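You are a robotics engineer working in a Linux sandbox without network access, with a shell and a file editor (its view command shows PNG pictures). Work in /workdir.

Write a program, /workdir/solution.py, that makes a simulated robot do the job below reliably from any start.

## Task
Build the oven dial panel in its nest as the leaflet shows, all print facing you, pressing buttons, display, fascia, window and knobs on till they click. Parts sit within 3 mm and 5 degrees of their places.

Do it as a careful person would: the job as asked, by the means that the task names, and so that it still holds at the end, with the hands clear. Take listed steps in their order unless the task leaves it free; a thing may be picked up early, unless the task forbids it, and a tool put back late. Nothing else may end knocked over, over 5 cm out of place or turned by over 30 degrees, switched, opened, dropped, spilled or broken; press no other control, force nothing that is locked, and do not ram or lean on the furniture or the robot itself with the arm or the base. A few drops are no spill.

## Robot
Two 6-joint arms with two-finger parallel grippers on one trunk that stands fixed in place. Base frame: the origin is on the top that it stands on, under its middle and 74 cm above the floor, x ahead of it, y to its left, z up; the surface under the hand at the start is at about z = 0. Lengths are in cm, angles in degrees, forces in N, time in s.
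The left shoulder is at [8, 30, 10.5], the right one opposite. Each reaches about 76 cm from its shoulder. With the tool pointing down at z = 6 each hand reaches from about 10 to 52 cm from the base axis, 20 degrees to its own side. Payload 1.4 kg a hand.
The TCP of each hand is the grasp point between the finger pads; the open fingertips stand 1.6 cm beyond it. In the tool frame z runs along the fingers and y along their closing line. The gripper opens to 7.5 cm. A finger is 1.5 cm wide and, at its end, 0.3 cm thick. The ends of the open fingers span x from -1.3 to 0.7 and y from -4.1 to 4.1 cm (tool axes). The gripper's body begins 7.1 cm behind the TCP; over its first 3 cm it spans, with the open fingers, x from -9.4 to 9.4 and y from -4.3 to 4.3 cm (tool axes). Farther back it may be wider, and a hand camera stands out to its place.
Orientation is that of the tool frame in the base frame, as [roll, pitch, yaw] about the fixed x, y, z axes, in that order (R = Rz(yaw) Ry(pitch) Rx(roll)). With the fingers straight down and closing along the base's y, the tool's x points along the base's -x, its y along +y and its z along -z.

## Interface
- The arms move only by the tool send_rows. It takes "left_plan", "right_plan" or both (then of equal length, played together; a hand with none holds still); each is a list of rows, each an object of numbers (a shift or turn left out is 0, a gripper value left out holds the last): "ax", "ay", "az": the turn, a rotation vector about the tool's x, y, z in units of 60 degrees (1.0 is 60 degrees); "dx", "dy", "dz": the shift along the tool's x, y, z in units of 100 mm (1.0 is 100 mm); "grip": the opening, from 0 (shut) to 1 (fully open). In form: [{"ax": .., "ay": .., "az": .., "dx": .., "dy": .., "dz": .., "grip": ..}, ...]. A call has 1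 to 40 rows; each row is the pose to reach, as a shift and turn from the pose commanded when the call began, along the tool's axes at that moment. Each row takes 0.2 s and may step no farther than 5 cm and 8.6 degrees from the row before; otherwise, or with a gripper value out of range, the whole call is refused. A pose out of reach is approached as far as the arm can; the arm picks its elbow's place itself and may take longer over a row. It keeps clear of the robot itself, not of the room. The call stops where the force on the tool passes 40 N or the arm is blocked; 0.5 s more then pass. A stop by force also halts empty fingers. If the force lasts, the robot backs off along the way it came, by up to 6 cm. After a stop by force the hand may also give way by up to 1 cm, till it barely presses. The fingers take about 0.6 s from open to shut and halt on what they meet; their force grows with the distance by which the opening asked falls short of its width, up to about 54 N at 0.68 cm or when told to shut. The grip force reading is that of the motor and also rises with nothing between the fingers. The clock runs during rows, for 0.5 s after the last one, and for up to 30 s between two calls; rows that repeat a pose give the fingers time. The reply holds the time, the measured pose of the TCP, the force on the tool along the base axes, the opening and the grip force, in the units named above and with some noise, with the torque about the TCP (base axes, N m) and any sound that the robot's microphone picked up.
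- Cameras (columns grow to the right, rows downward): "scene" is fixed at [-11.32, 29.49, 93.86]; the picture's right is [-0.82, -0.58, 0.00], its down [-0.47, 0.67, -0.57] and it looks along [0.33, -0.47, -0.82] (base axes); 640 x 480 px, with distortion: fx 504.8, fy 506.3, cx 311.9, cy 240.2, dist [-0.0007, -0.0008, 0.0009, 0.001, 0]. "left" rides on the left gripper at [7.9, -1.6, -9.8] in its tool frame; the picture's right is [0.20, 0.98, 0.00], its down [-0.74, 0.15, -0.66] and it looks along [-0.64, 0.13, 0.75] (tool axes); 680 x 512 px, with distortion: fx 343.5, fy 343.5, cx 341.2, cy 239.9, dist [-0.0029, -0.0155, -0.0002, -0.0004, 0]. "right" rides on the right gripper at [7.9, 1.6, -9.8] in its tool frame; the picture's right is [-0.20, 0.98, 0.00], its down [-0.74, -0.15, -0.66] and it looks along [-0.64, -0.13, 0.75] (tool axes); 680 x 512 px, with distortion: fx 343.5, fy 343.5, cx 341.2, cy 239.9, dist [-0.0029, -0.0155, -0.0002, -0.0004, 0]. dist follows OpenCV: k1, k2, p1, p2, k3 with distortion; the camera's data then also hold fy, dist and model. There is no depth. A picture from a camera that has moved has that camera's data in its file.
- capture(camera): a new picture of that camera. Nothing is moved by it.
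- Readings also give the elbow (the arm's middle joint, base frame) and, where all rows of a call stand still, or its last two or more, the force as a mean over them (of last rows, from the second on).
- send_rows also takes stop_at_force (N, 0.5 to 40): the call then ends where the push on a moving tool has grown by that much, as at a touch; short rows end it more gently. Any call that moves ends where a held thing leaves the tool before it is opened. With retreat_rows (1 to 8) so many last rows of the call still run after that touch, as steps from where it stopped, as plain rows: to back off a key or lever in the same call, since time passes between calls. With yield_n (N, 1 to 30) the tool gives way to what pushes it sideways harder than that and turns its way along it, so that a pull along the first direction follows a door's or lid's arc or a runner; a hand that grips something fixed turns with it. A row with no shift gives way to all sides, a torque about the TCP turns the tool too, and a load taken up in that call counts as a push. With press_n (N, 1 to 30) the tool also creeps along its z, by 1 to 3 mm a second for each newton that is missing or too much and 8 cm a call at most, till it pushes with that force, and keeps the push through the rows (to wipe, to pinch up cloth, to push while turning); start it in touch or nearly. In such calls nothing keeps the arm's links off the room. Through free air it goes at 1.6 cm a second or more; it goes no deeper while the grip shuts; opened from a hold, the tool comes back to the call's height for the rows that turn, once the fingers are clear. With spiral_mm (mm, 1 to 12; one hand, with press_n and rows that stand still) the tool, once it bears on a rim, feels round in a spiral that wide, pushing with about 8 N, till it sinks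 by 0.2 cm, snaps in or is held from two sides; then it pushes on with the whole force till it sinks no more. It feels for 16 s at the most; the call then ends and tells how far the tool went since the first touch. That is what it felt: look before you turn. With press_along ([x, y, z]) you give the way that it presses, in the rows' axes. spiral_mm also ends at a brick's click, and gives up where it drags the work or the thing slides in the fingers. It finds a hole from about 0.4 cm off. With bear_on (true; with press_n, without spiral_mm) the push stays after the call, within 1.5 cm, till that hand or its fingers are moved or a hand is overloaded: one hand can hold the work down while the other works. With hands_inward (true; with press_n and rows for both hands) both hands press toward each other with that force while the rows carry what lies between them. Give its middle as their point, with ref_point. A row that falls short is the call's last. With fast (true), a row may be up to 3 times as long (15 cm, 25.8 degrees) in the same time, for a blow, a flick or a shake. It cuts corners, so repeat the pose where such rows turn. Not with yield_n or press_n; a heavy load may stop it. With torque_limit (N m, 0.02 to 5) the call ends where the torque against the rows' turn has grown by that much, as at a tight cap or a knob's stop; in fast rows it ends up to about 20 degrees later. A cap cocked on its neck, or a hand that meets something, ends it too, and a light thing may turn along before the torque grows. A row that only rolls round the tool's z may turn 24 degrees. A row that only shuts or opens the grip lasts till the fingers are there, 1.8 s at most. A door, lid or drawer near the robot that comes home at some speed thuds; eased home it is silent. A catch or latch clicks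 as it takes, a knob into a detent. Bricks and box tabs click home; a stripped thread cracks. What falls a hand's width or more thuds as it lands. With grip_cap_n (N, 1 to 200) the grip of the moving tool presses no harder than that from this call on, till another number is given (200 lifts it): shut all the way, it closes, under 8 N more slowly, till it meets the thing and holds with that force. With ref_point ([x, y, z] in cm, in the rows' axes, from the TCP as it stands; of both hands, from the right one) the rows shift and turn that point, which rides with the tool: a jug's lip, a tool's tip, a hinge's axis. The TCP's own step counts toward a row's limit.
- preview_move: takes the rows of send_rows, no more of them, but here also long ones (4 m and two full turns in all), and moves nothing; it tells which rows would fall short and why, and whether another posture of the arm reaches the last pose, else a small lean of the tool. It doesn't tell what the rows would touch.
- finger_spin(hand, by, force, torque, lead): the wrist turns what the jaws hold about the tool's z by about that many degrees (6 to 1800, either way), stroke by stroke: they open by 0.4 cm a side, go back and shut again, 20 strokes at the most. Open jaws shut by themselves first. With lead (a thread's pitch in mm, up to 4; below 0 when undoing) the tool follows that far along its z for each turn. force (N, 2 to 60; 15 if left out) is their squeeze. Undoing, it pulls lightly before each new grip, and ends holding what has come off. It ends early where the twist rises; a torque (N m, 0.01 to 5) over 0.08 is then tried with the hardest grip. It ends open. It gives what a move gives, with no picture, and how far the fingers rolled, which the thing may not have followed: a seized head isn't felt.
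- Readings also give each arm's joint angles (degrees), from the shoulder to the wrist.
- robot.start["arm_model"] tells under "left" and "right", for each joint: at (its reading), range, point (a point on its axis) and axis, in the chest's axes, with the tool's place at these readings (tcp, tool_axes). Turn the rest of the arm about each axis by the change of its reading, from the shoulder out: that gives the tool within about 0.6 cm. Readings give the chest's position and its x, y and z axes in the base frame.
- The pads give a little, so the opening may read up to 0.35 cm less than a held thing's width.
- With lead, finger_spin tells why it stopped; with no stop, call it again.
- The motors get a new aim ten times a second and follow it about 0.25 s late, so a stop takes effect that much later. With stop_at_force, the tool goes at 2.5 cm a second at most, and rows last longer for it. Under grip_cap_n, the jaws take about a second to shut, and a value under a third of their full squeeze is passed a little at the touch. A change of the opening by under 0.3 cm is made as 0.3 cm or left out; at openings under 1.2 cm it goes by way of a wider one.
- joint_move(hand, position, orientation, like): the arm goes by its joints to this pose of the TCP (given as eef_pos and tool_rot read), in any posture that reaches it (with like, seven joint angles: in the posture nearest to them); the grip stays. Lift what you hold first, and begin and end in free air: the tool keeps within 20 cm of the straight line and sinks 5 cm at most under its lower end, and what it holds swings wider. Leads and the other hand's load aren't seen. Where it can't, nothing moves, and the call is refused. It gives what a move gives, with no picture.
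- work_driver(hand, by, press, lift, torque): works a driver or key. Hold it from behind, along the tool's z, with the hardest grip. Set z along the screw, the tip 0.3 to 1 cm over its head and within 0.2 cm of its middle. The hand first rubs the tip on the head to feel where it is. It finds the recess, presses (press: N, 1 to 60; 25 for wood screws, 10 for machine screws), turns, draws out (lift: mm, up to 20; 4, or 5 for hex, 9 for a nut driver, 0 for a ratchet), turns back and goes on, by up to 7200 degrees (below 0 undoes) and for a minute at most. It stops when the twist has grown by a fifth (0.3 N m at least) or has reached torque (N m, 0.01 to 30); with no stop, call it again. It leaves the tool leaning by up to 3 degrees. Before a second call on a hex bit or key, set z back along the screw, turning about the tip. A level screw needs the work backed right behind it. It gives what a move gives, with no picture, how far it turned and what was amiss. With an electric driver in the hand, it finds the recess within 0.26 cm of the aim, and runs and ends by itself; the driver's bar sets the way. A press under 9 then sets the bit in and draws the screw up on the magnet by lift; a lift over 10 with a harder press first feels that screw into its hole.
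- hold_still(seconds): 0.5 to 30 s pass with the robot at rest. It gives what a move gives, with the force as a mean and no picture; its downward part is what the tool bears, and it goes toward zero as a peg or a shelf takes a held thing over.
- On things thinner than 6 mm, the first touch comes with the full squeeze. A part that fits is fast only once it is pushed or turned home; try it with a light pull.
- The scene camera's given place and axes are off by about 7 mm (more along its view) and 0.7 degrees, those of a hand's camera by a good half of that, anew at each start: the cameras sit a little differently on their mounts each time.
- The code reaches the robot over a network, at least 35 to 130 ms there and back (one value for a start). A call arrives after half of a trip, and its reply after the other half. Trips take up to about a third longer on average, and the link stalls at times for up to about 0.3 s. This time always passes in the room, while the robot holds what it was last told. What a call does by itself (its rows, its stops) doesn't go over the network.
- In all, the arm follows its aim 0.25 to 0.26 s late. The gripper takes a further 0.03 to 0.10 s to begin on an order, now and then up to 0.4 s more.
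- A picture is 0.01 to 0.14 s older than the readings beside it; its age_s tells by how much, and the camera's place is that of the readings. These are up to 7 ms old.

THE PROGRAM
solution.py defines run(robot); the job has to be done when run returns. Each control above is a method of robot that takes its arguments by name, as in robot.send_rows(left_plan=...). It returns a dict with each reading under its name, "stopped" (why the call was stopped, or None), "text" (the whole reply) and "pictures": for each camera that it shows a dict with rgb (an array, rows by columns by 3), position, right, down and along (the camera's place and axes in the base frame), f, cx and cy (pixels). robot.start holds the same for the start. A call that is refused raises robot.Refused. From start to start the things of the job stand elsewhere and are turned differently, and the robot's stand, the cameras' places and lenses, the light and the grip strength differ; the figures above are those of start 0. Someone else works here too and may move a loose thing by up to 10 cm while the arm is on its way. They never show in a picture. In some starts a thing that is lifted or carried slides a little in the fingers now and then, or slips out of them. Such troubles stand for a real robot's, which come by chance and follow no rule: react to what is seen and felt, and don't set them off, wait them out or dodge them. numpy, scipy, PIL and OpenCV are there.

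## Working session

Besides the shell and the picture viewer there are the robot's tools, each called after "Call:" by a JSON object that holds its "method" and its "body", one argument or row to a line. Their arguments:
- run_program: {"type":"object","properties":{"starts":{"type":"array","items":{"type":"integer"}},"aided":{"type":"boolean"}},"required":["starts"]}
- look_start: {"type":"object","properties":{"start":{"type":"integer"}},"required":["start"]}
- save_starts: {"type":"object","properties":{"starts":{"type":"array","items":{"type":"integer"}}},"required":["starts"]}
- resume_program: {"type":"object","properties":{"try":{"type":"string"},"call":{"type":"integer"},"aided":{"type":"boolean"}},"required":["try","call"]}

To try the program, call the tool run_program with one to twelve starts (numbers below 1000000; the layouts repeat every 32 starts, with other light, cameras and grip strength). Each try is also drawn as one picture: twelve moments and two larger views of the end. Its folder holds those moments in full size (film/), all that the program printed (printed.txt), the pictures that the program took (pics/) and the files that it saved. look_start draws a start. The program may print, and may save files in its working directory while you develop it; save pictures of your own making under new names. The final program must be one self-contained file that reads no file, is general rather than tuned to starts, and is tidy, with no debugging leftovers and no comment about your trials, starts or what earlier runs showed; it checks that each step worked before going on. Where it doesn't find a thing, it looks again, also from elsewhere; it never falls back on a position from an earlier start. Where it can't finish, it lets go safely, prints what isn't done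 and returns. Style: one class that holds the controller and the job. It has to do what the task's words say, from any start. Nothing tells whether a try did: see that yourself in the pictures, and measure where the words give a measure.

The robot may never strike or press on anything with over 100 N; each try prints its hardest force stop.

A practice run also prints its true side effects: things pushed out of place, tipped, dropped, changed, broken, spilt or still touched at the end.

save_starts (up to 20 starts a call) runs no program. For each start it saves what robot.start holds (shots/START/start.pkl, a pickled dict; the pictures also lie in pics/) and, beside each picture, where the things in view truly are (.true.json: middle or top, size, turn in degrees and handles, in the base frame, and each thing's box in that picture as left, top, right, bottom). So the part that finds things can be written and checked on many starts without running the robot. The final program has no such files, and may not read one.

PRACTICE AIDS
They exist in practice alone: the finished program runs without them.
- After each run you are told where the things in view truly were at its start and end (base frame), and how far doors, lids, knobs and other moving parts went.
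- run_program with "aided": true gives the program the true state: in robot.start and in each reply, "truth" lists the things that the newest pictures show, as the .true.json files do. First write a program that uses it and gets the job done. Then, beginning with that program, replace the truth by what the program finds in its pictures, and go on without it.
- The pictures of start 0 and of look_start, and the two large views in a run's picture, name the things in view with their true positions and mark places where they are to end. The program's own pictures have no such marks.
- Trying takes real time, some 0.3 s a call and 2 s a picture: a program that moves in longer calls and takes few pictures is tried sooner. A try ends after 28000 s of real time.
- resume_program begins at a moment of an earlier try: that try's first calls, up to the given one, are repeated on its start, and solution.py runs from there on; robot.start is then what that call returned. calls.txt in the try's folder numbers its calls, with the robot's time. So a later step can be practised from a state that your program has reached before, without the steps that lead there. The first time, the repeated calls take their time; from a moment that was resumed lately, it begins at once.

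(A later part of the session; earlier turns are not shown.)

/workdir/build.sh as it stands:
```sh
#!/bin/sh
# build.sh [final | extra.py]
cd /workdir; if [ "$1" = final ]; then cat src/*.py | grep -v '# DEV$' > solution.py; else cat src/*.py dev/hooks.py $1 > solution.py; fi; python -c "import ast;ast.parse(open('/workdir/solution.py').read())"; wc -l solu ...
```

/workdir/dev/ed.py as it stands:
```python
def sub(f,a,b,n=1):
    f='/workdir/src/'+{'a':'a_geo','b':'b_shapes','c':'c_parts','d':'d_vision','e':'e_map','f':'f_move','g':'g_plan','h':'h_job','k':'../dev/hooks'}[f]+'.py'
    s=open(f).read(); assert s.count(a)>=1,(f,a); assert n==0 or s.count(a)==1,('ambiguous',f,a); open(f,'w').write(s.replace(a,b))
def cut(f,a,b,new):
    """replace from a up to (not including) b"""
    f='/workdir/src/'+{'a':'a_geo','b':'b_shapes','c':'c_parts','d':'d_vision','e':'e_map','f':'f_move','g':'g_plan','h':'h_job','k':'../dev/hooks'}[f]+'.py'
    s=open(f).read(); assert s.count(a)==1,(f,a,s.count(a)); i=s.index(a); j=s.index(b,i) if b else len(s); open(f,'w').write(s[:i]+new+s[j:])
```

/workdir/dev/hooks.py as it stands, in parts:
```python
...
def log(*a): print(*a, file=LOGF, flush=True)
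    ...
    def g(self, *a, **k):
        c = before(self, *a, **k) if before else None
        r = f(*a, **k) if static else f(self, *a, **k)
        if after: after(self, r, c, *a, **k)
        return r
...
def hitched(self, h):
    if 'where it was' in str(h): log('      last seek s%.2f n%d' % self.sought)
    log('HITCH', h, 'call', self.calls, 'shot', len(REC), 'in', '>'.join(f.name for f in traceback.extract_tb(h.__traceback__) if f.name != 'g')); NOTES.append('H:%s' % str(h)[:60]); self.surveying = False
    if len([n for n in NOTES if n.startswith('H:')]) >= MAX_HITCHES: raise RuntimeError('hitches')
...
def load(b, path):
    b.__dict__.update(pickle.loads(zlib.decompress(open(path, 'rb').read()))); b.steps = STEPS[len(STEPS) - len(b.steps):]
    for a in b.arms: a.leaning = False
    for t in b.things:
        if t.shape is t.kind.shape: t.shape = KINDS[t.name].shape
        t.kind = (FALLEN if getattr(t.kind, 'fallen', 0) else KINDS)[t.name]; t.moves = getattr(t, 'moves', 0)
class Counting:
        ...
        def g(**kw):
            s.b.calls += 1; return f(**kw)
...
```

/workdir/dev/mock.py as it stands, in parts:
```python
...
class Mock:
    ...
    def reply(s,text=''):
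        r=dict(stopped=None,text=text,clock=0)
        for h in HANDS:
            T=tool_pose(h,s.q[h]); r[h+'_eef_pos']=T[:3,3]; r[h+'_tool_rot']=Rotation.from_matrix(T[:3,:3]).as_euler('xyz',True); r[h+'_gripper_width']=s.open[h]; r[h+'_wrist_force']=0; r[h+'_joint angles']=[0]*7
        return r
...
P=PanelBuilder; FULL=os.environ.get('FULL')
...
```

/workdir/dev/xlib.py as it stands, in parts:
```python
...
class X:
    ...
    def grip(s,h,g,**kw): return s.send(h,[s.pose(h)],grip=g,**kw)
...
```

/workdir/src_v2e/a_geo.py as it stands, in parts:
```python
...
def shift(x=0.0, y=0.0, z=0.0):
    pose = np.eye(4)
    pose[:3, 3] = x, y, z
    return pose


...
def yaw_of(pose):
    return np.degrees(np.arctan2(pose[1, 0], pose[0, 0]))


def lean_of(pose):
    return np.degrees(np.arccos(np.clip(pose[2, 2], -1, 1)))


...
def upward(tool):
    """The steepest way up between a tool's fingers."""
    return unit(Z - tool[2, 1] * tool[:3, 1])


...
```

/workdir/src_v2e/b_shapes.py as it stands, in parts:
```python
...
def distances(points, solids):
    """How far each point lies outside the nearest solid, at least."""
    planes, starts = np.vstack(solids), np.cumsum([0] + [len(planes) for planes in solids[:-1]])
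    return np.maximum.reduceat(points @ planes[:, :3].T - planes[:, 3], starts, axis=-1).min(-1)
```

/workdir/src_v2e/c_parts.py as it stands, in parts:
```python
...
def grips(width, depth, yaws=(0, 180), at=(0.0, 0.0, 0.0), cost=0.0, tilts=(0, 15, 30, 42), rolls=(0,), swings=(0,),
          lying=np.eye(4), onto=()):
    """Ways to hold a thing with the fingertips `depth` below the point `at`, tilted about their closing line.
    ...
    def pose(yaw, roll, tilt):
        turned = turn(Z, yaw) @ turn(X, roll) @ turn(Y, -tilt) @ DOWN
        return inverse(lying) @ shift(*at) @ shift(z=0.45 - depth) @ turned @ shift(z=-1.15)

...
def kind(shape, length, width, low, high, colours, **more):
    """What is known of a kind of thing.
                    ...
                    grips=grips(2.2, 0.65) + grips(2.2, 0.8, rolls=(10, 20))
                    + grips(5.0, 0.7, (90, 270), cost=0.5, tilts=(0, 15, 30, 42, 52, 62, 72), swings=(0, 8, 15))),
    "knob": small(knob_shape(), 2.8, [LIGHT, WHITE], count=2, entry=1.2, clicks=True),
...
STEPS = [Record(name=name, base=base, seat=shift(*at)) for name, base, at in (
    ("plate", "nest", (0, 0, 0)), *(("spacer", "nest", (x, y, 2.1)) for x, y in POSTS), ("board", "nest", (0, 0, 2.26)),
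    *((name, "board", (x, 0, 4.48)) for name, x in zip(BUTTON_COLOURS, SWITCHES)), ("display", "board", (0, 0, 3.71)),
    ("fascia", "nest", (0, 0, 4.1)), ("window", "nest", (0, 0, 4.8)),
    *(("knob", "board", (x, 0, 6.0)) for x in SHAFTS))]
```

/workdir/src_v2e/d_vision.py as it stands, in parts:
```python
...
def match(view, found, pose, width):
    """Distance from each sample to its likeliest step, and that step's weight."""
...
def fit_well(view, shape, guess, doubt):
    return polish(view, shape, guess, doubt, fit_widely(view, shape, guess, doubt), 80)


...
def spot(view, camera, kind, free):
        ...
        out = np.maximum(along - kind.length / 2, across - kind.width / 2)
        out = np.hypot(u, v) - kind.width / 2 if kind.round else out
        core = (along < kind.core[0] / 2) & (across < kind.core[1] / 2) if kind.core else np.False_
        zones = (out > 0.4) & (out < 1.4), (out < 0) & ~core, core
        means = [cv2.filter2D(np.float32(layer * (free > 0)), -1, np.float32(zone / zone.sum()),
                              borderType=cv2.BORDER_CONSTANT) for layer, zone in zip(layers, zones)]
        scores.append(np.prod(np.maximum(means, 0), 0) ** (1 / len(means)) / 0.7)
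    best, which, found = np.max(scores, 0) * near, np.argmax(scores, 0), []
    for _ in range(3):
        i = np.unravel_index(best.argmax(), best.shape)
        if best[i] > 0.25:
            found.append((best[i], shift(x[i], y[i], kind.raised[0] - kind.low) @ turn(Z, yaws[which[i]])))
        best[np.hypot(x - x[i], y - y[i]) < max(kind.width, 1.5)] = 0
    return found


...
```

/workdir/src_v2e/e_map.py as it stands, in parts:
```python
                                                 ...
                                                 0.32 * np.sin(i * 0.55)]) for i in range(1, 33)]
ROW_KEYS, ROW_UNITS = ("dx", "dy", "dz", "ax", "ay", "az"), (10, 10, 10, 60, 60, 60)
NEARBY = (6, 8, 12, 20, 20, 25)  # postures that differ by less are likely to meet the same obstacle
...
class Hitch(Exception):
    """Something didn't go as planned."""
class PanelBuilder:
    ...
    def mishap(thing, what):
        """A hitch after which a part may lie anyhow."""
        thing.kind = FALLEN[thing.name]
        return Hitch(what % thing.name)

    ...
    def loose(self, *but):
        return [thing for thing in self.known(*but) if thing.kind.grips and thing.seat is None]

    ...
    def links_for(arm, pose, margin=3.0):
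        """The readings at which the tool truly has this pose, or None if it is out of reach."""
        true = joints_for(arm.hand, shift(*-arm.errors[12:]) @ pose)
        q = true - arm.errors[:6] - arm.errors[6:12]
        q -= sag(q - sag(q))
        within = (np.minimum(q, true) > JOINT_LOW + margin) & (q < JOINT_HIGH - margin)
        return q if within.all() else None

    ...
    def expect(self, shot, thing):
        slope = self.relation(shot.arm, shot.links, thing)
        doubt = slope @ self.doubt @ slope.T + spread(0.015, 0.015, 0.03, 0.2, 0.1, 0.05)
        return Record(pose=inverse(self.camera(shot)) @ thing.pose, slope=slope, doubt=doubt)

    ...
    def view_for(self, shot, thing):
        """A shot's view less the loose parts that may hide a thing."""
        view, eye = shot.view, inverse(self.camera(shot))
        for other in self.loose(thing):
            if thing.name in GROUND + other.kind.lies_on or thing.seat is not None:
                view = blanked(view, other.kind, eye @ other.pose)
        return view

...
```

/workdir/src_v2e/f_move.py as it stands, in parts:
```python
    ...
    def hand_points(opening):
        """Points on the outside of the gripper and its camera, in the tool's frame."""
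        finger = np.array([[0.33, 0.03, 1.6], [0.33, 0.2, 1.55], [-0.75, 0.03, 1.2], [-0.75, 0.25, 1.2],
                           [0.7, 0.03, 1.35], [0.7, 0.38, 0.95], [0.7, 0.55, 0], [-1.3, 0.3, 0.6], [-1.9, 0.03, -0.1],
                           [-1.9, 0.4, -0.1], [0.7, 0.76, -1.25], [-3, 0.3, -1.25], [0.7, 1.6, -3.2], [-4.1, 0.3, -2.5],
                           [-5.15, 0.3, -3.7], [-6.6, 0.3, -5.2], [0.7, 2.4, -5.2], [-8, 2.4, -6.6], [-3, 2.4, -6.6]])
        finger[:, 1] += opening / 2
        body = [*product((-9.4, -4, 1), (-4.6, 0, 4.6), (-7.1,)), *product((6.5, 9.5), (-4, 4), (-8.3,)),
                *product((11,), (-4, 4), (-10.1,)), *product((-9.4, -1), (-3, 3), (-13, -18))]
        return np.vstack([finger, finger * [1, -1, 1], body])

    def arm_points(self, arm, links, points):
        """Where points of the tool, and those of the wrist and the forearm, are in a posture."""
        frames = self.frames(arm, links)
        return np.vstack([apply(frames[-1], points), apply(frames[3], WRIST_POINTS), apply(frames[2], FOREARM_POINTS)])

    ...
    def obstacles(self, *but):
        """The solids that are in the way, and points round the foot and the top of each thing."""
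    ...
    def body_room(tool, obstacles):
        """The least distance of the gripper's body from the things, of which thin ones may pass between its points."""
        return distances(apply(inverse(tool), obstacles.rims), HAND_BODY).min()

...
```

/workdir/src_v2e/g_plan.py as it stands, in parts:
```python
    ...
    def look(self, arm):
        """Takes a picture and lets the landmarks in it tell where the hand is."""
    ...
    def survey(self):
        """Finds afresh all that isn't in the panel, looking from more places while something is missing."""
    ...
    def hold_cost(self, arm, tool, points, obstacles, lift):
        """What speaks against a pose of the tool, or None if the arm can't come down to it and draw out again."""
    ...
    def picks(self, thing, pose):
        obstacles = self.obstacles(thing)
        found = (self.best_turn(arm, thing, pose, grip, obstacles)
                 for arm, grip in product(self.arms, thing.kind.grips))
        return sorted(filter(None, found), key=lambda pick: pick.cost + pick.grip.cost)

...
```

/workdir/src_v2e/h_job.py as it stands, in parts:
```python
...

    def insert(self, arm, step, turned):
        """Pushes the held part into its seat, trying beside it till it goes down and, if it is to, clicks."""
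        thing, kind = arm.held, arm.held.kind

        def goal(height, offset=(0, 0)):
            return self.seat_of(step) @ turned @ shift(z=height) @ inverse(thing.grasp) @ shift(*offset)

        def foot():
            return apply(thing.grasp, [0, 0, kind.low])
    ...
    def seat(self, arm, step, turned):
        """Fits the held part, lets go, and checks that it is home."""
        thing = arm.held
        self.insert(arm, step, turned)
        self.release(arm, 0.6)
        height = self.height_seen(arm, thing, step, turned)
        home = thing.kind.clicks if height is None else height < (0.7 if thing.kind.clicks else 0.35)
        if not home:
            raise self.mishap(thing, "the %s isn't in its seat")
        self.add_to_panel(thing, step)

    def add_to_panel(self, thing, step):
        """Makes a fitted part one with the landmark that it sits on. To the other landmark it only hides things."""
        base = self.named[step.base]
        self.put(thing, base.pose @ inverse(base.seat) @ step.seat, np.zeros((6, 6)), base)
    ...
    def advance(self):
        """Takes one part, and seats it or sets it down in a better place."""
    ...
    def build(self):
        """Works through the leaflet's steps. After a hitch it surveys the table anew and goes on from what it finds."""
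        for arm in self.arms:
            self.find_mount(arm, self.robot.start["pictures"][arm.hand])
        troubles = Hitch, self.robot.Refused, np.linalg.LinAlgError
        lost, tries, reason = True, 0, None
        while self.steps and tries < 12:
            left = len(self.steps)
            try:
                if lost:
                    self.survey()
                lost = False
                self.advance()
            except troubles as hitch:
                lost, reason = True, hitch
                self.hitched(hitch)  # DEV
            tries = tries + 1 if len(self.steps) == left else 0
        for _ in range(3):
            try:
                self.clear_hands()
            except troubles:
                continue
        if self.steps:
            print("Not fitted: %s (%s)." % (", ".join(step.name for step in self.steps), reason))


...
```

```bash
cd /workdir; L=runs/034_start135/log.txt; grep -n "^STEP\|HITCH\|SEATED\|SURVEY" $L | cut -c1-150 | sed -n 8,70p; n=$(grep -n "^STEP green" $L | head -1 | cut -d: -f1); sed -n "$n,$((n+62))p" $L | cut -c1-170
```

```text
98:    SEATED spacer [ 0.02 -0.   -0.14 -0.3   0.02 89.98]
99:STEP spacer [-10.   -1.4   2.1] call 132 clock 293.7 real 681 cpu 85
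126:    SEATED spacer [ 0.   -0.   -0.15 -0.23  0.29 89.97]
127:STEP spacer [10.   1.4  2.1] call 161 clock 344.7 real 753 cpu 87
173:    SEATED spacer [-0.04  0.01 -0.1   0.41 -0.03 89.96]
174:STEP spacer [10.  -1.4  2.1] call 206 clock 408.5 real 868 cpu 91
205:    SEATED spacer [ 0.02 -0.01 -0.13 -0.25  0.06 89.99]
206:STEP board [0.   0.   2.26] call 234 clock 451.3 real 943 cpu 93
232:    SEATED board [ 0.03  0.01 -0.08 -0.46 -0.08 -0.1 ]
233:STEP red [-7.7   0.    4.48] call 259 clock 501.5 real 1012 cpu 100
269:    SEATED red [ 0.02 -0.01  0.04 -0.31  0.08 89.94]
270:STEP orange [-5.9   0.    4.48] call 291 clock 553.9 real 1081 cpu 101
299:    SEATED orange [-0.02 -0.02 -0.05 -0.22  0.37  0.04]
300:STEP yellow [-4.1   0.    4.48] call 317 clock 598.6 real 1144 cpu 103
319:STEP yellow [-4.1   0.    4.48] call 340 clock 641.1 real 1193 cpu 105
358:    SEATED yellow [-0.01 -0.01  0.04  0.02  0.25  0.03]
359:STEP white [4.1  0.   4.48] call 373 clock 695.1 real 1262 cpu 107
399:    SEATED white [-0.01 -0.01  0.05 -0.1   0.21 -0.07]
400:STEP blue [5.9  0.   4.48] call 402 clock 740.3 real 1343 cpu 108
439:    SEATED blue [  0.   0.   0.  -0.  -0. -90.]
440:STEP green [7.7  0.   4.48] call 439 clock 795.9 real 1453 cpu 112
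688:HITCH the green doesn't go in call 655 shot 127 in build>advance>seat>insert
689:SURVEY call 655 shot 127
697:STEP green [7.7  0.   4.48] call 698 clock 1172.4 real 2342 cpu 141
946:HITCH the green doesn't go in call 921 shot 173 in build>advance>seat>insert
947:SURVEY call 921 shot 173
955:STEP green [7.7  0.   4.48] call 1002 clock 1644.3 real 3257 cpu 172
1202:HITCH the green doesn't go in call 1293 shot 235 in build>advance>seat>insert
1203:SURVEY call 1293 shot 235
1211:STEP green [7.7  0.   4.48] call 1412 clock 2255.4 real 4588 cpu 214
1479:HITCH the green doesn't go in call 1822 shot 319 in build>advance>seat>insert
1480:SURVEY call 1822 shot 319
1488:STEP green [7.7  0.   4.48] call 1867 clock 2817.4 real 5641 cpu 248
1758:HITCH the green doesn't go in call 2233 shot 371 in build>advance>seat>insert
1759:SURVEY call 2233 shot 371
1762:HITCH the arm met something: left hand out of reach, approached as far as the arm can call 2235 shot 371 in build>survey>clear_hands>withdraw>set
1763:SURVEY call 2235 shot 371
1773:STEP green [7.7  0.   4.48] call 2356 clock 3515.4 real 6923 cpu 293
2000:HITCH the green doesn't go in call 2553 shot 445 in build>advance>seat>insert
2021:    if len([n for n in NOTES if n.startswith('H:')]) >= MAX_HITCHES: raise RuntimeError('hitches')
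STEP green [7.7  0.   4.48] call 439 clock 795.9 real 1453 cpu 112
  take green [ 19.71 -14.47   2.2 ] left tilt 0 w 1.4  cost 0.2 q [-68.  48.  58.  74.   1.  83.] call 439
      #96 nest s0.81 n252 True moved [ 0.13 -0.48  0.01 -0.64 -0.49  0.03]
      #96 board s0.08 n58 False moved [-0.02  0.01  0.07 -0.02  0.03  0.  ]
      #96 accept green s0.78 n34 [ 19.81 -14.23   2.25] yaw -0.0 lean 0.0 
      #97 nest s0.80 n225 True moved [ 0.03 -0.03  0.03 -0.07 -0.08 -0.08]
      #97 board s0.08 n53 False moved [-0.02 -0.11 -0.03  0.12  0.12 -0.05]
      #97 green s0.70 n30 True moved [ 0.01 -0.06 -0.04 -0.   -0.08  0.01]
    settle 0 calls [0.07 0.04 0.13] [ 0.16 -0.01  0.23]
    settle 2 calls [ 0.    0.01 -0.02] [-0.19  0.1  -0.01]
    taken: w 1.25 off [ 0.    0.   -0.04  0.   -0.18  0.  ]
  seat green q [-51.  19.  96.  64.  -0. -38.] call 451
      #98 held green s0.85 n11 | s0.87 n12 vs taken [ 0.04 -0.    0.03 -0.01 -2.08  0.  ] w 1.25
      #98 nest s0.82 n184 True moved [-0.04 -0.06  0.15 -0.09  0.01  0.08]
      #98 board s0.11 n30 False moved [-0.02 -0.02 -0.04 -0.03  0.   -0.08]
      #99 held green s0.81 n11 | s0.83 n11 vs taken [ 0.04  0.01  0.03  0.06 -1.56  0.  ] w 1.25
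      #99 nest s0.80 n172 True moved [-0.01  0.01 -0.03 -0.01  0.08  0.05]
      #99 board s0.10 n27 False moved [-0.03 -0.01 -0.01 -0.    0.   -0.08]
    settle 2 calls [-0.01  0.01 -0.06] [1.17 0.11 0.81]
      #100 held green s0.80 n11 | s0.84 n11 vs taken [ 0.03  0.    0.02  0.   -2.76  0.  ] w 1.25
      #100 nest s0.82 n174 True moved [-0.02 -0.03  0.06 -0.    0.06 -0.05]
      #100 board s0.10 n27 False moved [-0.03 -0.01 -0.01 -0.03  0.   -0.11]
    settle 0 calls [ 0.01 -0.02 -0.12] [-0.01  0.13  0.86]
      stage 0.95 [ 0.06 -0.08  1.01] F [1.1, -1.1, 1.0]
      stage 0.65 [-0.06  0.07  0.56] F [1.6, -0.3, 2.0]
      stage 0.05 [-0.03  0.04  0.14] F [-0.5, -0.4, 1.3]
      stage -0.10 [-0.06  0.08 -0.25] F [-2.3, 2.7, -0.6]
    lower: left -0.25 [-0.06  0.08 -0.25] [0.4  0.31 0.07] F [-2.3, 2.7, -0.6]
    push 8 [ 0.39 -0.05 -1.65 -1.26 -0.15  1.08] F [0.2, 0.5, 2.2]
    push 15 [ 0.51 -0.19 -2.66 -1.54 -0.8   1.14] F [1.4, -2.4, 13.4]
    push 22 [ 0.51 -0.2  -2.82 -1.13 -1.4   1.16] F [0.2, -1.6, 24.6]
    push 30 [ 0.32 -0.38 -3.23 -1.54 -1.    1.14] F [-0.1, -0.7, 30.3]
    eased [ 0.45 -0.15 -2.53] F [0.9, -0.1, 0.9]
      #101 held green s0.74 n10 | s0.84 n10 vs taken [ 0.03  0.01  0.02  0.02 -2.38  0.  ] w 1.25
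      #101 nest s0.80 n171 True moved [-0.03 -0.05  0.01 -0.09  0.19 -0.13]
      #101 board s0.10 n28 False moved [-0.02 -0.06 -0.01  0.01  0.   -0.21]
    settle 1 calls [-0.02  0.03  0.08] [ 0.29  0.06 -0.04]
      #102 held green s0.80 n11 | s0.84 n11 vs taken [ 0.03 -0.    0.02 -0.01 -2.68  0.  ] w 1.25
      #102 nest s0.82 n176 True moved [-0.01  0.06  0.    0.11  0.02  0.02]
      #102 board s0.10 n27 False moved [-0.03 -0.05 -0.01  0.02  0.   -0.21]
    settle 1 calls [-0.02  0.02  0.08] [-0.01  0.21 -1.03]
      #103 held green s0.79 n11 | s0.84 n11 vs taken [ 0.03  0.    0.02  0.02 -2.56  0.  ] w 1.25
      #103 nest s0.80 n172 True moved [ 0.01  0.01 -0.    0.02  0.01  0.01]
      #103 board s0.11 n28 False moved [-0.05 -0.04 -0.01  0.01  0.   -0.21]
    settle 0 calls [-0.03  0.04  0.08] [ 0.15  0.21 -1.06]
      stage 0.95 [ 0.07 -0.08  1.15] F [-0.1, 0.0, 1.5]
      stage 0.65 [-0.01  0.02  0.6 ] F [-0.7, -0.5, 1.4]
      stage 0.05 [-0.05  0.07  0.09] F [-0.2, -0.2, 1.3]
      stage -0.10 [ 0.12 -0.13 -0.02] F [-0.2, 0.3, -0.1]
    lower: left -0.02 [ 0.12 -0.13 -0.02] [-0.35 -0.27 -0.04] F [-0.2, 0.3, -0.1]
    push 8 [ 0.26 -0.31 -1.61 -1.87 -0.1  -1.02] F [-0.5, -0.5, 1.3]
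    push 15 [ 0.31 -0.39 -2.62 -2.16 -0.24 -0.96] F [3.0, -3.2, 13.4]
    push 22 [ 0.27 -0.42 -2.8  -1.76 -0.75 -0.94] F [0.4, -2.2, 24.7]
    push 30 [ 0.15 -0.57 -3.17 -2.26 -0.34 -0.9 ] F [1.1, -2.0, 31.1]
    eased [ 0.22 -0.35 -2.5 ] F [0.9, -0.2, 0.0]
      #104 held green s0.78 n10 | s0.81 n11 vs taken [ 0.03  0.01  0.02  0.02 -2.37  0.  ] w 1.25
      #104 nest s0.81 n173 True moved [-0.02  0.02  0.03  0.08  0.07  0.03]
      #104 board s0.10 n27 False moved [-0.05 -0.06 -0.01  0.    0.   -0.19]
    settle 2 calls [-0.04 -0.03 -0.09] [0.31 0.02 0.76]
      #105 held green s0.78 n10 | s0.82 n11 vs taken [ 0.03  0.    0.02  0.   -2.6   0.  ] w 1.25
      #105 nest s0.82 n175 True moved [-0.01 -0.03 -0.05 -0.05  0.09  0.04]
      #105 board s0.11 n28 False moved [-0.06 -0.07 -0.01 -0.01  0.   -0.18]
    settle 0 calls [-0.03 -0.04 -0.05] [ 0.06 -0.01  0.71]
```

```bash
cd /workdir; L=runs/034_start135/log.txt; sed -n 400,439p $L | cut -c1-170; cd dev; export OMP_NUM_THREADS=1 OPENBLAS_NUM_THREADS=1; python rv.py 034_start135 "90:raw;92:raw;93:raw;94:raw;95:raw;96:raw" 0.7
```

```text
STEP blue [5.9  0.   4.48] call 402 clock 740.3 real 1343 cpu 108
  take blue [ 19.6  -26.52   2.2 ] right tilt 15 w 1.4  cost 0.1 q [ 14.   2. 130.  64.   1.   1.] call 402
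      #88 accept blue s0.70 n30 [ 19.82 -26.36   2.25] yaw 0.2 lean 0.0 
      #89 blue s0.55 n24 True moved [ 0.01  0.   -0.03 -0.02 -0.09  0.  ]
    settle 0 calls [-0.06 -0.09  0.18] [-0.01 -0.17 -0.15]
    settle 1 calls [-0.01 -0.03 -0.1 ] [-0.28  0.68 -0.23]
    taken: w 1.26 off [ 0.03  0.    0.12  0.   -0.83  0.  ]
  seat blue q [ 69.  31.  85.  60. -13. 111.] call 411
      #90 held blue s0.83 n9 | s0.84 n9 vs taken [-0.05 -0.01 -0.02 -0.06 -0.32  0.  ] w 1.26
      #90 nest s0.75 n364 True moved [-0.3  -0.13  0.32 -0.63  0.44  0.08]
      #90 board s0.60 n426 True moved [-0.03 -0.01 -0.    0.37  0.02  0.02]
      #91 held blue s0.82 n9 | s0.87 n9 vs taken [-0.08 -0.01 -0.03 -0.05 -1.09  0.  ] w 1.26
      #91 nest s0.76 n337 True moved [-0.11  0.07  0.04 -0.55  0.12 -0.21]
      #91 board s0.59 n405 True moved [-0.01 -0.   -0.01  0.32 -0.01 -0.04]
    settle 1 calls [-0.03  0.02  0.04] [0.08 1.11 0.08]
      #92 held blue s0.85 n9 | s0.89 n9 vs taken [ 0.02 -0.01  0.01 -0.04  2.33 -0.  ] w 1.26
      #92 nest s0.76 n343 True moved [ 0.03 -0.03 -0.02 -0.55 -0.17 -0.  ]
      #92 board s0.59 n411 True moved [ 0.   -0.02 -0.    0.3   0.03  0.02]
    settle 2 calls [-0.03 -0.03 -0.03] [ 0.78 -0.71  0.05]
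      #93 held blue s0.92 n10 | s0.92 n10 vs taken [-0.04 -0.01 -0.02 -0.04  0.17  0.  ] w 1.26
      #93 nest s0.77 n349 True moved [-0.13  0.03  0.05 -0.45  0.14  0.01]
      #93 board s0.59 n405 True moved [-0.01 -0.02 -0.02  0.28  0.03  0.01]
    settle 4 calls [ 0.02 -0.    0.02] [0.73 1.27 0.5 ]
      stage 0.95 [ 0.03 -0.11  0.84] F [0.0, 0.2, 1.3]
      stage 0.65 [-0.02 -0.14  0.43] F [-0.8, -0.7, -0.1]
      stage 0.05 [-0.01 -0.12  0.07] F [1.4, 4.4, 1.7]
      stage -0.10 [ 0.06 -0.05  0.05] F [1.3, 3.9, 3.0]
    lower: left 0.05 [ 0.06 -0.05  0.05] [-0.09 -0.13 -0.07] F [1.3, 3.9, 3.0]
    push 8 [  0.26  -0.07  -0.22  -1.39  -1.31 -89.46] F [-1.0, -0.3, 9.3]
      TEXT ['heard: snap'] call 432
    push 15 [  0.35  -0.15  -0.42  -1.31  -1.85 -89.5 ] F [0.8, 1.1, 18.0]
    eased [ 0.08  0.07 -0.05] F [1.3, 0.5, 0.9]
      #94 nest s0.65 n313 True moved [ 0.07  0.03  0.08 -0.32 -0.04 -0.14]
      #94 board s0.11 n77 False moved [-0.   -0.03 -0.07  0.05 -0.23 -0.06]
      #94 at seat blue s0.16 n5
      #95 nest s0.44 n226 True moved [-0.12  0.01  0.05 -0.2   0.27 -0.06]
      #95 board s0.08 n57 False moved [-0.01  0.01  0.01 -0.06  0.02 -0.03]
      #95 at seat blue s0.00 n0
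    height seen None
    SEATED blue [  0.   0.   0.  -0.  -0. -90.]
```

View /workdir/view/a.png

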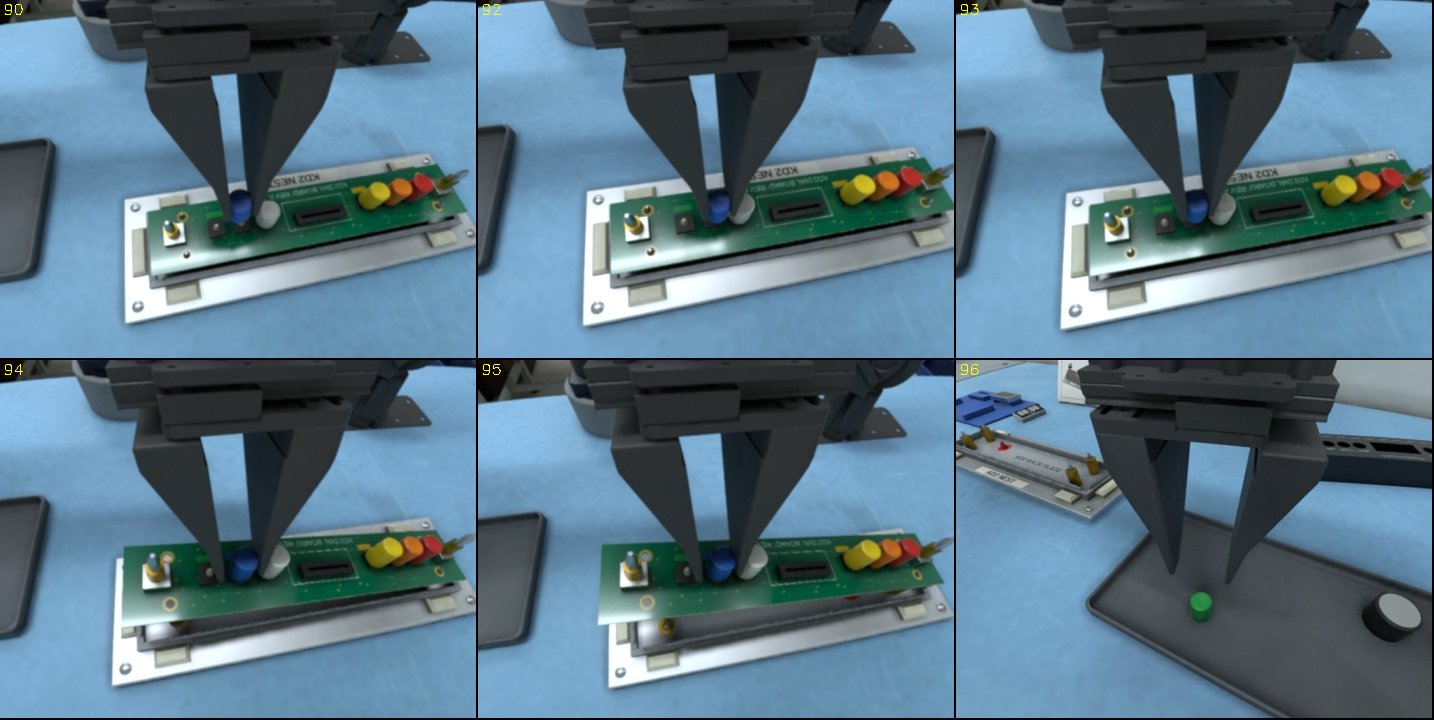

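```bash
cd /workdir; cat > dev/boardstat.py <<'E'
import glob,re,collections,numpy as np
turns=collections.Counter(); S=collections.defaultdict(list); none=[]
for f in sorted(glob.glob('runs/02[89]_*/log.txt')+glob.glob('runs/03[14]_*/log.txt')):
    step=None; phase=None
    for l in open(f):
        if l.startswith('STEP'): step=l.split()[1]; phase='take'
        if l.startswith('  seat '): phase='seat'
        if l.startswith('SURVEY'): phase='survey'
        if 'height seen None' in l: none.append((f[5:17],step))
        m=re.match(r'    SEATED (\w+) \[(.*)\]',l)
        if m:
            y=abs(float(m[2].split()[-1])); t='along' if 45<y<135 else 'across'; turns[m[1],t]+=1
            if t=='along' and m[1] in('orange','yellow','blue','green'): print(f[5:17],m[1])
        m=re.match(r'      #\d+ board s([\d.]+) n(\d+) (\w+)',l)
        if m and '135' not in f and phase!='survey': S[step,phase].append((float(m[1]),int(m[2]),m[3]))
print(sorted(turns.items())); print(none)
for k,v in S.items():
    F=[(a,b) for a,b,c in v if c=='False']; print(k,len(v),'None',sum(c=='None' for *_,c in v),'False',len(F),sorted(F)[:5],'min true',min([a for a,b,c in v if c=='True'],default=None))
E
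python dev/boardstat.py
```

```text
034_start135 blue
[(('blue', 'across'), 46), (('blue', 'along'), 1), (('board', 'across'), 47), (('display', 'across'), 46), (('fascia', 'across'), 46), (('green', 'across'), 46), (('knob', 'across'), 19), (('knob', 'along'), 73), (('orange', 'across'), 47), (('plate', 'across'), 47), (('red', 'across'), 3), (('red', 'along'), 44), (('spacer', 'along'), 188), (('white', 'across'), 2), (('white', 'along'), 45), (('window', 'across'), 46), (('yellow', 'across'), 47)]
[('034_start135', 'blue')]
('board', 'take') 61 None 0 False 0 [] min true 0.68
('red', 'seat') 187 None 0 False 0 [] min true 0.64
('orange', 'seat') 189 None 0 False 0 [] min true 0.56
('yellow', 'take') 56 None 6 False 1 [(0.4, 21)] min true 0.5
('yellow', 'seat') 182 None 0 False 0 [] min true 0.52
('white', 'take') 13 None 1 False 0 [] min true 0.61
('white', 'seat') 181 None 0 False 0 [] min true 0.57
('blue', 'seat') 206 None 0 False 0 [] min true 0.47
('green', 'take') 27 None 5 False 0 [] min true 0.51
('green', 'seat') 193 None 0 False 0 [] min true 0.53
('display', 'take') 76 None 9 False 0 [] min true 0.48
('display', 'seat') 207 None 0 False 4 [(0.37, 123), (0.39, 112), (0.39, 113), (0.4, 116)] min true 0.55
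('fascia', 'take') 94 None 13 False 5 [(0.01, 0), (0.14, 29), (0.16, 12), (0.17, 37), (0.19, 5)] min true 0.53
('fascia', 'seat') 209 None 0 False 49 [(0.15, 106), (0.26, 164), (0.28, 213), (0.29, 203), (0.29, 208)] min true 0.42
('window', 'seat') 191 None 0 False 0 [] min true 0.47
('knob', 'take') 23 None 10 False 0 [] min true 0.67
('knob', 'seat') 382 None 2 False 0 [] min true 0.51
('orange', 'take') 49 None 3 False 0 [] min true 0.45
('plate', 'take') 17 None 0 False 0 [] min true 0.61
('blue', 'take') 16 None 1 False 0 [] min true 0.44
('window', 'take') 31 None 14 False 0 [] min true 0.65
('red', 'take') 18 None 3 False 0 [] min true 0.51
```

```bash
cd /workdir; grep -n "def distances" -A14 src/b_shapes.py; grep -n "def block" -A8 src/b_shapes.py; grep -n "def plain" -A6 src/b_shapes.py; L=runs/034_start130/log.txt; n=$(grep -n "no way" $L | head -1 | cut -d: -f1); sed -n "$((n-8)),$((n+12))p" $L | grep -v "stage\|settle" | cut -c1-260; grep -h "^END" runs/034_*/log.txt
```

```text
130:def distances(points, solids):
131-    """How far each point lies outside the nearest solid, at least."""
132-    planes, starts = np.vstack(solids), np.cumsum([0] + [len(planes) for planes in solids[:-1]])
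133-    return np.maximum.reduceat(points @ planes[:, :3].T - planes[:, 3], starts, axis=-1).min(-1)
69:def block(outline, foot, top, *looks, **more):
70-    return solid([(outline, foot), (outline, top)], *looks, **more)
71-
72-
73-def bulk(x, y, length, width, foot, top):
74-    """A box that is in the way but shows no edges."""
75-    return block(rectangle(x, y, length, width), foot, top, ANY, show="")
76-
77-
83:def plain(shape):
84-    """The same solids, showing no edges."""
85-    return Record(edges=shape.edges[:0], solids=shape.solids)
86-
87-
88-def joined(shapes):
89-    return Record(edges=np.vstack([s.edges for s in shapes]), solids=[p for s in shapes for p in s.solids])
    push 8 [ 0.12 -0.02 -0.23 -0.33 -0.56 -0.34] F [-0.2, 0.3, 10.0]
    eased [ 0.07  0.01 -0.17] F [0.5, -1.2, 0.5]
      #94 nest s0.82 n183 True moved [ 0.03 -0.02  0.05 -0.02 -0.02 -0.08]
      #94 board s0.75 n234 True moved [-0.01  0.01 -0.05  0.01 -0.12  0.03]
      #94 at seat green s0.63 n27
    height seen -0.02
    SEATED green [-0.01 -0.   -0.02  0.01  0.12  0.05]
STEP display [0.   0.   3.71] call 428 clock 737.6 real 1337 cpu 97
HITCH there is no way to take the display call 428 shot 95 in build>advance
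SURVEY call 428 shot 95
  leaflet 53.2,29.1,-87 c154 s0; tray 24.0,-9.2,-69 c80 s84; rest 36.3,55.0,-92 c81 s87; fascia 51.0,-15.4,-66 c72 s77; window 40.0,50.4,-92 c72 s91; display 57.3,56.3,97 c80 s60; knob 28.3,-13.4,0 c65 s64; knob 30.0,-17.8,-0 c47 s61
STEP display [0.   0.   3.71] call 457 clock 819.6 real 1457 cpu 120
  take display [57.3  56.34  1.26] left tilt 52 w 5.0  cost 1.5 q [ 31.  60.  40.  54. -18. -25.] call 457
      #106 accept display s0.86 n82 [57.51 56.09  1.26] yaw 96.7 lean 20.0 
      #107 display s0.70 n68 True moved [-0.02  0.04 -0.14  0.48  0.03  0.01]
    taken: w 4.92 off [ 0.02  0.11 -0.05  0.71 -0.07 -4.  ]
  set down at [22.6  45.49  1.4 ] 30 lean 35 q [  45.    0.  127.   62.  -16. -107.]
      #108 held display s0.68 n33 | s0.72 n37 vs taken [-0.01 -0.09  0.26  1.08 -2.43 -1.36] w 4.92
      #108 nest s0.70 n93 True moved [-0.13  0.01 -0.07 -0.29  0.05  0.22]
END calls 664 real 2127 cpu 155
END calls 535 real 1826 cpu 122
END calls 605 real 2099 cpu 141
END calls 596 real 2078 cpu 149
END calls 627 real 2166 cpu 174
END calls 2553 real 7433 cpu 301
END calls 603 real 2149 cpu 156
END calls 596 real 1988 cpu 114
END calls 643 real 2124 cpu 184
END calls 694 real 2267 cpu 191
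END calls 615 real 2049 cpu 136
END calls 556 real 1841 cpu 115
```

```bash
cd /workdir; for r in 034_start130 032_start2 028_start98; do grep -o "display [0-9][^;]*" runs/$r/log.txt | head -3; grep "take display" runs/$r/log.txt | head -1; done; ls runs/034_start130/state428.pkl; python - <<'E'
import glob,re
out=[]
for f in sorted(glob.glob('runs/02[89]_*/log.txt')+glob.glob('runs/03[14]_*/log.txt')):
    last=0; t=0; n=0
    for l in open(f):
        m=re.match(r'STEP (\w+).* clock ([\d.]+)',l)
        if m:
            t=float(m[2]); n+=1
            if pend if 'pend' in dir() else 0: out.append((round(t-last),n-1,f[5:17],name)); last=t; n=1; pend=0
            name=m[1]
        if 'SEATED' in l: pend=1
    pend=0
print(sorted(out)[-6:]); print(sorted(out,key=lambda o:o[1])[-6:])
E
cat dev/dbg.py; cd dev; cat > /tmp/t130.py <<'E'
exec(open('/workdir/dev/dbg.py').read())
b=P.__new__(P); load(b,'/workdir/runs/034_start130/state428.pkl'); t=b.named['display']; print(t.pose.round(2), yaw_of(t.pose), lean_of(t.pose), len(b.picks(t,t.pose)))
c=P.__new__(P); load(c,'/workdir/runs/034_start130/state457.pkl'); u=c.named['display']; print(u.pose.round(2), [(p.grip.tilt,p.grip.skew,round(p.cost,1)) for p in c.picks(u,u.pose)])
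print(b.arms[0].errors, c.arms[0].errors)
E
python /tmp/t130.py
```

```text
display 57.3,56.3,97 c81 s60
display 57.3,56.3,97 c80 s60
  take display [57.3  56.34  1.26] left tilt 52 w 5.0  cost 1.5 q [ 31.  60.  40.  54. -18. -25.] call 457
display 57.2,56.2,97 c81 s60
display 57.3,56.2,97 c90 s76
  take display [57.23 55.96  1.26] left tilt 52 w 5.0  cost 1.9 q [ 31.  59.  41.  54. -18. -24.] call 427
runs/034_start130/state428.pkl
[(322, 3, '031_start123', 'plate'), (338, 3, '028_start103', 'fascia'), (354, 3, '028_start107', 'knob'), (441, 2, '031_start129', 'plate'), (652, 5, '028_start106', 'plate'), (859, 7, '028_start107', 'spacer')]
[(239, 3, '034_start136', 'plate'), (233, 3, '034_start138', 'plate'), (264, 4, '031_start122', 'plate'), (237, 4, '034_start135', 'plate'), (652, 5, '028_start106', 'plate'), (859, 7, '028_start107', 'spacer')]
"""helpers to replay shots of a run with the state before them"""
import sys,os,glob
exec(open('/workdir/dev/mock.py').read().split("if __name__")[0])
_c=open('/workdir/dev/core.py').read(); exec(_c[_c.index('def draw'):_c.index('def diff')])
LOGF=open('pre.txt','w')
def at(run,i):
    """builder in the last saved state before shot i, and that shot"""
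    R=pickle.load(open(f'/workdir/runs/{run}/rec.pkl','rb')); r=R[i]
    call=max(c for c in (int(f.split('state')[1][:-4]) for f in glob.glob(f'/workdir/runs/{run}/state*')) if c<r["call"])
    b=P.__new__(P); load(b,f'/workdir/runs/{run}/state{call}.pkl')
    for t in b.things:
        if t.kind.grips and t.seat is None or t.name in('tray','rest'): t.shape=t.kind.shape
    return b,R
def shot_of(b,R,i):
    r=R[i]; arm=b.arms[r['hand']=='right']; arm.links=r['links']; arm.opening=r['opening']; p=dict(r['meta'],rgb=cv2.imdecode(r['jpg'],1)); r0=next(x for x in R if x['hand']==r['hand']); arm.gains=make_view(dict(r0['meta'],rgb=cv2.imdecode(r0['jpg'],1))).gains
    s=b.make_shot(arm,p); b.attend(s); return s
[[-0.12 -0.93  0.34 57.31]
 [ 0.99 -0.11  0.04 56.36]
 [-0.    0.34  0.94  1.26]
 [ 0.    0.    0.    1.  ]] 96.85604927913691 20.06823998789957 0
[[-0.12 -0.93  0.34 57.3 ]
 [ 0.99 -0.11  0.04 56.34]
 [-0.    0.34  0.94  1.26]
 [ 0.    0.    0.    1.  ]] [(52, np.float64(8.0), np.float64(1.5))]
[-0.17 -0.16 -0.67 -0.45  0.01 -1.87 -0.08  0.2   0.07 -0.17  0.17  0.05 -0.46 -0.11 -0.55] [-0.16 -0.14 -0.59 -0.51 -0.02 -1.86 -0.03  0.01  0.03  0.11 -0.07 -0.03 -0.45 -0.1  -0.51]
```

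```bash
cd /workdir/dev; export OMP_NUM_THREADS=1; cat > /tmp/t130.py <<'E'
exec(open('/workdir/dev/dbg.py').read())
b=P.__new__(P); load(b,'/workdir/runs/034_start130/state428.pkl'); t=b.named['display']; arm=b.arms[0]; ob=b.obstacles(t)
def why(g):
    tool=t.pose@g.pose; pts=np.vstack([b.hand_points(min(g.width+m,7.5)) for m in (0,1.5)])
    L=[b.links_for(arm,shift(*(3*w))@tool) for w in (0*Z,Z,upward(tool))]
    if any(q is None for q in L): return 'R'+''.join(str(i) for i,q in enumerate(L) if q is None)
    p=b.arm_points(arm,L[0],pts); gap=min(distances(p+u*Z,ob.solids).min() for u in (0,1.5,3))
    c=b.hold_cost(arm,tool,pts,ob,3)
    return 'ok%.1f'%c if c is not None else 'lo%.2f'%p[:,2].min() if p[:,2].min()<-.25 else 'g%.1f/%.1f'%(gap,b.body_room(tool,ob)-1)
for tilt in range(42,80,4):
    row=[]
    for sw in (0,4,8,12,15,20):
        G=grips(5.0,0.7,(90,270),tilts=(tilt,),swings=(sw,)); W=[why(g) for g in G]; W=[w for w in W if w!='R012']
        row.append('%-16s'%(','.join(W) or '-'))
    print(tilt,*row)
E
python /tmp/t130.py; cd ..; sed -n '/^STEP spacer/,$p' runs/028_start107/log.txt | grep "^STEP\|HITCH\|SEATED" | head -16 | cut -c1-140
```

```text
42 -                -                -                -                -                -               
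46 -                -                R12              R12              R12              R12             
50 g0.1/0.0         R12,g-0.2/-0.7   R12,g-0.5/-1.4   g-0.8/-2.1       g-1.0/-2.2       g-1.7/-2.1      
54 g0.1/0.0         ok1.1,g-0.3/-0.7 ok1.2,g-0.6/-1.4 ok1.5,g-0.9/-2.1 R12,g-1.1/-2.7   g-1.8/-3.1      
58 g0.1/-0.1        g0.4/-0.1,g-0.3/-0.7 ok2.3,g-0.6/-1.4 ok2.2,g-0.9/-2.1 ok2.5,g-1.3/-2.7 R2,g-2.0/-3.6   
62 g0.0/-0.7        g0.3/-0.6,g-0.3/-0.7 g0.4/-0.6,g-0.7/-1.4 g0.4/-0.6,g-1.0/-2.1 g0.6/-0.5,g-1.5/-2.7 g1.0/-0.6,g-2.1/-3.6
66 g0.0/-1.4        g-0.0/-1.3,g-0.4/-1.3 g-0.2/-1.4,g-0.7/-1.4 g-0.2/-1.3,g-1.0/-2.1 g0.1/-1.2,g-1.4/-2.7 g-0.1/-1.3,g-2.2/-3.6
70 g-0.0/-2.0       lo-0.27,lo-0.27  lo-0.39,lo-0.39  lo-0.55,lo-0.54  lo-0.68,lo-0.67  lo-0.92,lo-0.92 
74 lo-1.24          lo-1.35,lo-1.35  lo-1.48,lo-1.48  lo-1.63,lo-1.63  lo-1.76,lo-1.76  lo-2.00,lo-2.00 
78 lo-2.32          lo-2.43,lo-2.43  lo-2.56,lo-2.56  lo-2.71,lo-2.71  lo-2.84,lo-2.83  lo-3.07,lo-3.07 
STEP spacer [-10.    1.4   2.1] call 74 clock 190.3 real 641 cpu 99
    SEATED spacer [-0.    0.01  0.02  0.46 -0.71 90.  ]
STEP spacer [-10.   -1.4   2.1] call 104 clock 236.3 real 710 cpu 102
    SEATED spacer [-0.03  0.   -0.    0.25  0.46 90.04]
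STEP spacer [10.   1.4  2.1] call 144 clock 295.1 real 799 cpu 104
    SEATED spacer [-0.02 -0.01 -0.08 -0.05  0.28 90.01]
STEP spacer [10.  -1.4  2.1] call 175 clock 342.1 real 864 cpu 107
HITCH the spacer isn't where it was call 180 shot 45 in build>advance>take>examine
STEP spacer [10.  -1.4  2.1] call 290 clock 639.5 real 1273 cpu 166
HITCH the spacer again isn't where it was call 293 shot 91 in build>advance>take>examine
STEP spacer [10.  -1.4  2.1] call 337 clock 794.9 real 1481 cpu 220
STEP spacer [10.  -1.4  2.1] call 366 clock 855.1 real 1556 cpu 224
HITCH the arm met something: left hand out of reach, approached as far as the arm can call 367 shot 111 in build>advance>take>travel>send
STEP spacer [10.  -1.4  2.1] call 405 clock 976.3 real 1701 cpu 264
HITCH the arm met something: left hand out of reach, approached as far as the arm can call 406 shot 125 in build>advance>take>travel>send
STEP spacer [10.  -1.4  2.1] call 446 clock 1102.6 real 1861 cpu 306
```

```bash
cd /workdir/dev; export OMP_NUM_THREADS=1 OPENBLAS_NUM_THREADS=1; cat > /tmp/e1.py <<'E'
from ed import *
sub('c', '''                    + grips(5.0, 0.7, (90, 270), cost=0.5, tilts=(0, 15, 30, 42, 52, 62, 72), swings=(0, 8, 15))),''',
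 '''                    + grips(5.0, 0.7, (90, 270), cost=0.5, tilts=(0, 15, 30, 42, 48, 53, 57, 62, 72),
                            swings=(0, 8, 15))),''')
sub('f', '''[0.7, 0.03, 1.35], [0.7, 0.38, 0.95], [0.7, 0.55, 0], [-1.3, 0.3, 0.6], [-1.9, 0.03, -0.1],
                           [-1.9, 0.4, -0.1], [0.7, 0.76, -1.25], [-3, 0.3, -1.25], [0.7, 1.6, -3.2], [-4.1, 0.3, -2.5],
                           [-5.15, 0.3, -3.7], [-6.6, 0.3, -5.2], [0.7, 2.4, -5.2], [-8, 2.4, -6.6], [-3, 2.4, -6.6]])''',
'''[0.7, 0.03, 1.35], [0.7, 0.38, 0.95], [0, 0.38, 0.95], [0.7, 0.55, 0], [-0.2, 0.55, 0],
                           [-1.3, 0.3, 0.6], [-1.9, 0.03, -0.1], [-1.9, 0.4, -0.1], [0.7, 0.76, -1.25],
                           [-3, 0.3, -1.25], [0.7, 1.6, -3.2], [-4.1, 0.3, -2.5], [-5.15, 0.3, -3.7], [-6.6, 0.3, -5.2],
                           [0.7, 2.4, -5.2], [-8, 2.4, -6.6], [-3, 2.4, -6.6]])''')
sub('h', '''            for _ in range(3):
                if not {"nest", "board"} & set(self.look(arm).shows):
                    raise Hitch("the panel can't be seen")
''', '''            for _ in range(3):
                self.check_panel(arm, step)
''')
sub('h', '''    def insert(self, arm, step, turned):''', '''    def check_panel(self, arm, step):
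        """Looks at the panel. A board that has come off its posts has to be fitted anew."""
        shot, board = self.look(arm), self.board
        if not {"nest", "board"} & set(shot.shows):
            raise Hitch("the panel can't be seen")
        if step.base == "board" and "board" not in shot.shows and self.named["fascia"].seat is None:
            expected = self.expect(shot, board)
            result = fit_well(self.view_for(shot, board), board.shape, expected.pose, expected.doubt)
            if result.samples > 150 and result.share < 0.2:
                board.seat = None
                self.steps.insert(0, next(step for step in STEPS if step.name == "board"))
                raise self.mishap(board, "the %s has come off its posts")

    def insert(self, arm, step, turned):''')
sub('h', '''        self.add_to_panel(thing, step)

''', '''        self.add_to_panel(thing, step)
        if height is None:
            self.check_panel(arm, step)

''')
sub('h', '''        lost, tries, reason = True, 0, None
        while self.steps and tries < 12:
            left = len(self.steps)
            try:
                if lost:
                    self.survey()
                lost = False
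                self.advance()
            except troubles as hitch:
                lost, reason = True, hitch
                self.hitched(hitch)  # DEV
            tries = tries + 1 if len(self.steps) == left else 0
''', '''        lost, reason = True, None
        for left in reversed(range(len(self.steps))):
            tries, deadline = 0, self.reply["clock"] + PATIENCE
            while len(self.steps) > left and tries < TRIES and self.reply["clock"] < deadline:
                tries += 1
                try:
                    if lost:
                        self.survey()
                    lost = False
                    self.advance()
                except troubles as hitch:
                    lost, reason = True, hitch
                    self.hitched(hitch)  # DEV
            if len(self.steps) > left:
                break
''')
sub('e', '''ROW_KEYS, ROW_UNITS =''', '''TRIES, PATIENCE = 14, 1500.0  # a step is given up after so many tries or seconds
ROW_KEYS, ROW_UNITS =''')
E
python - <<E
exec(open('/tmp/e1.py').read())
E
cd ..; ./build.sh; awk 'length>120' src/*.py; cd dev; cat > /tmp/marg.py <<'E'
exec(open('/workdir/dev/dbg.py').read())
seen=set(); part=int(sys.argv[1])
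for d in sorted(glob.glob('/workdir/runs/02[89]_*')+glob.glob('/workdir/runs/03[14]_*'),reverse=True):
    s=int(d.split('start')[1])%32
    if s in seen or s%2!=part: continue
    seen.add(s); f=min(glob.glob(d+'/state*'),key=lambda f:int(f.split('state')[1][:-4])); b=P.__new__(P); load(b,f); out=[]
    for t in b.loose():
        N=[]
        for dx,dy in ((0,0),(.8,0),(-.8,0),(0,.8),(0,-.8)):
            e=[a.errors.copy() for a in b.arms]
            for a in b.arms: a.errors[12:14]+=dx,dy
            N.append(len(b.picks(t,t.pose)))
            for a,x in zip(b.arms,e): a.errors=x
            if N[0]>5: break
        if min(N)<=2 and (not t.kind.round or min(N)==0): out.append((t.name,t.pose[:2,3].round(),N))
    if out: print(s,out,flush=True)
print(len(seen))
E
(python /tmp/marg.py 0 > /tmp/g0.txt 2>&1 &); python /tmp/marg.py 1; sleep 10; cat /tmp/g0.txt
```

```text
1975 solution.py
1 [('display', array([45., 69.]), [1, 1, 0, 1, 0])]
25 [('display', array([53., 56.]), [3, 3, 2, 3, 2])]
16
2 [('board', array([43., 68.]), [3, 3, 2, 2, 3]), ('display', array([57., 56.]), [3, 3, 2, 3, 3])]
18 [('board', array([46., 57.]), [2, 2, 2, 2, 2])]
16
```

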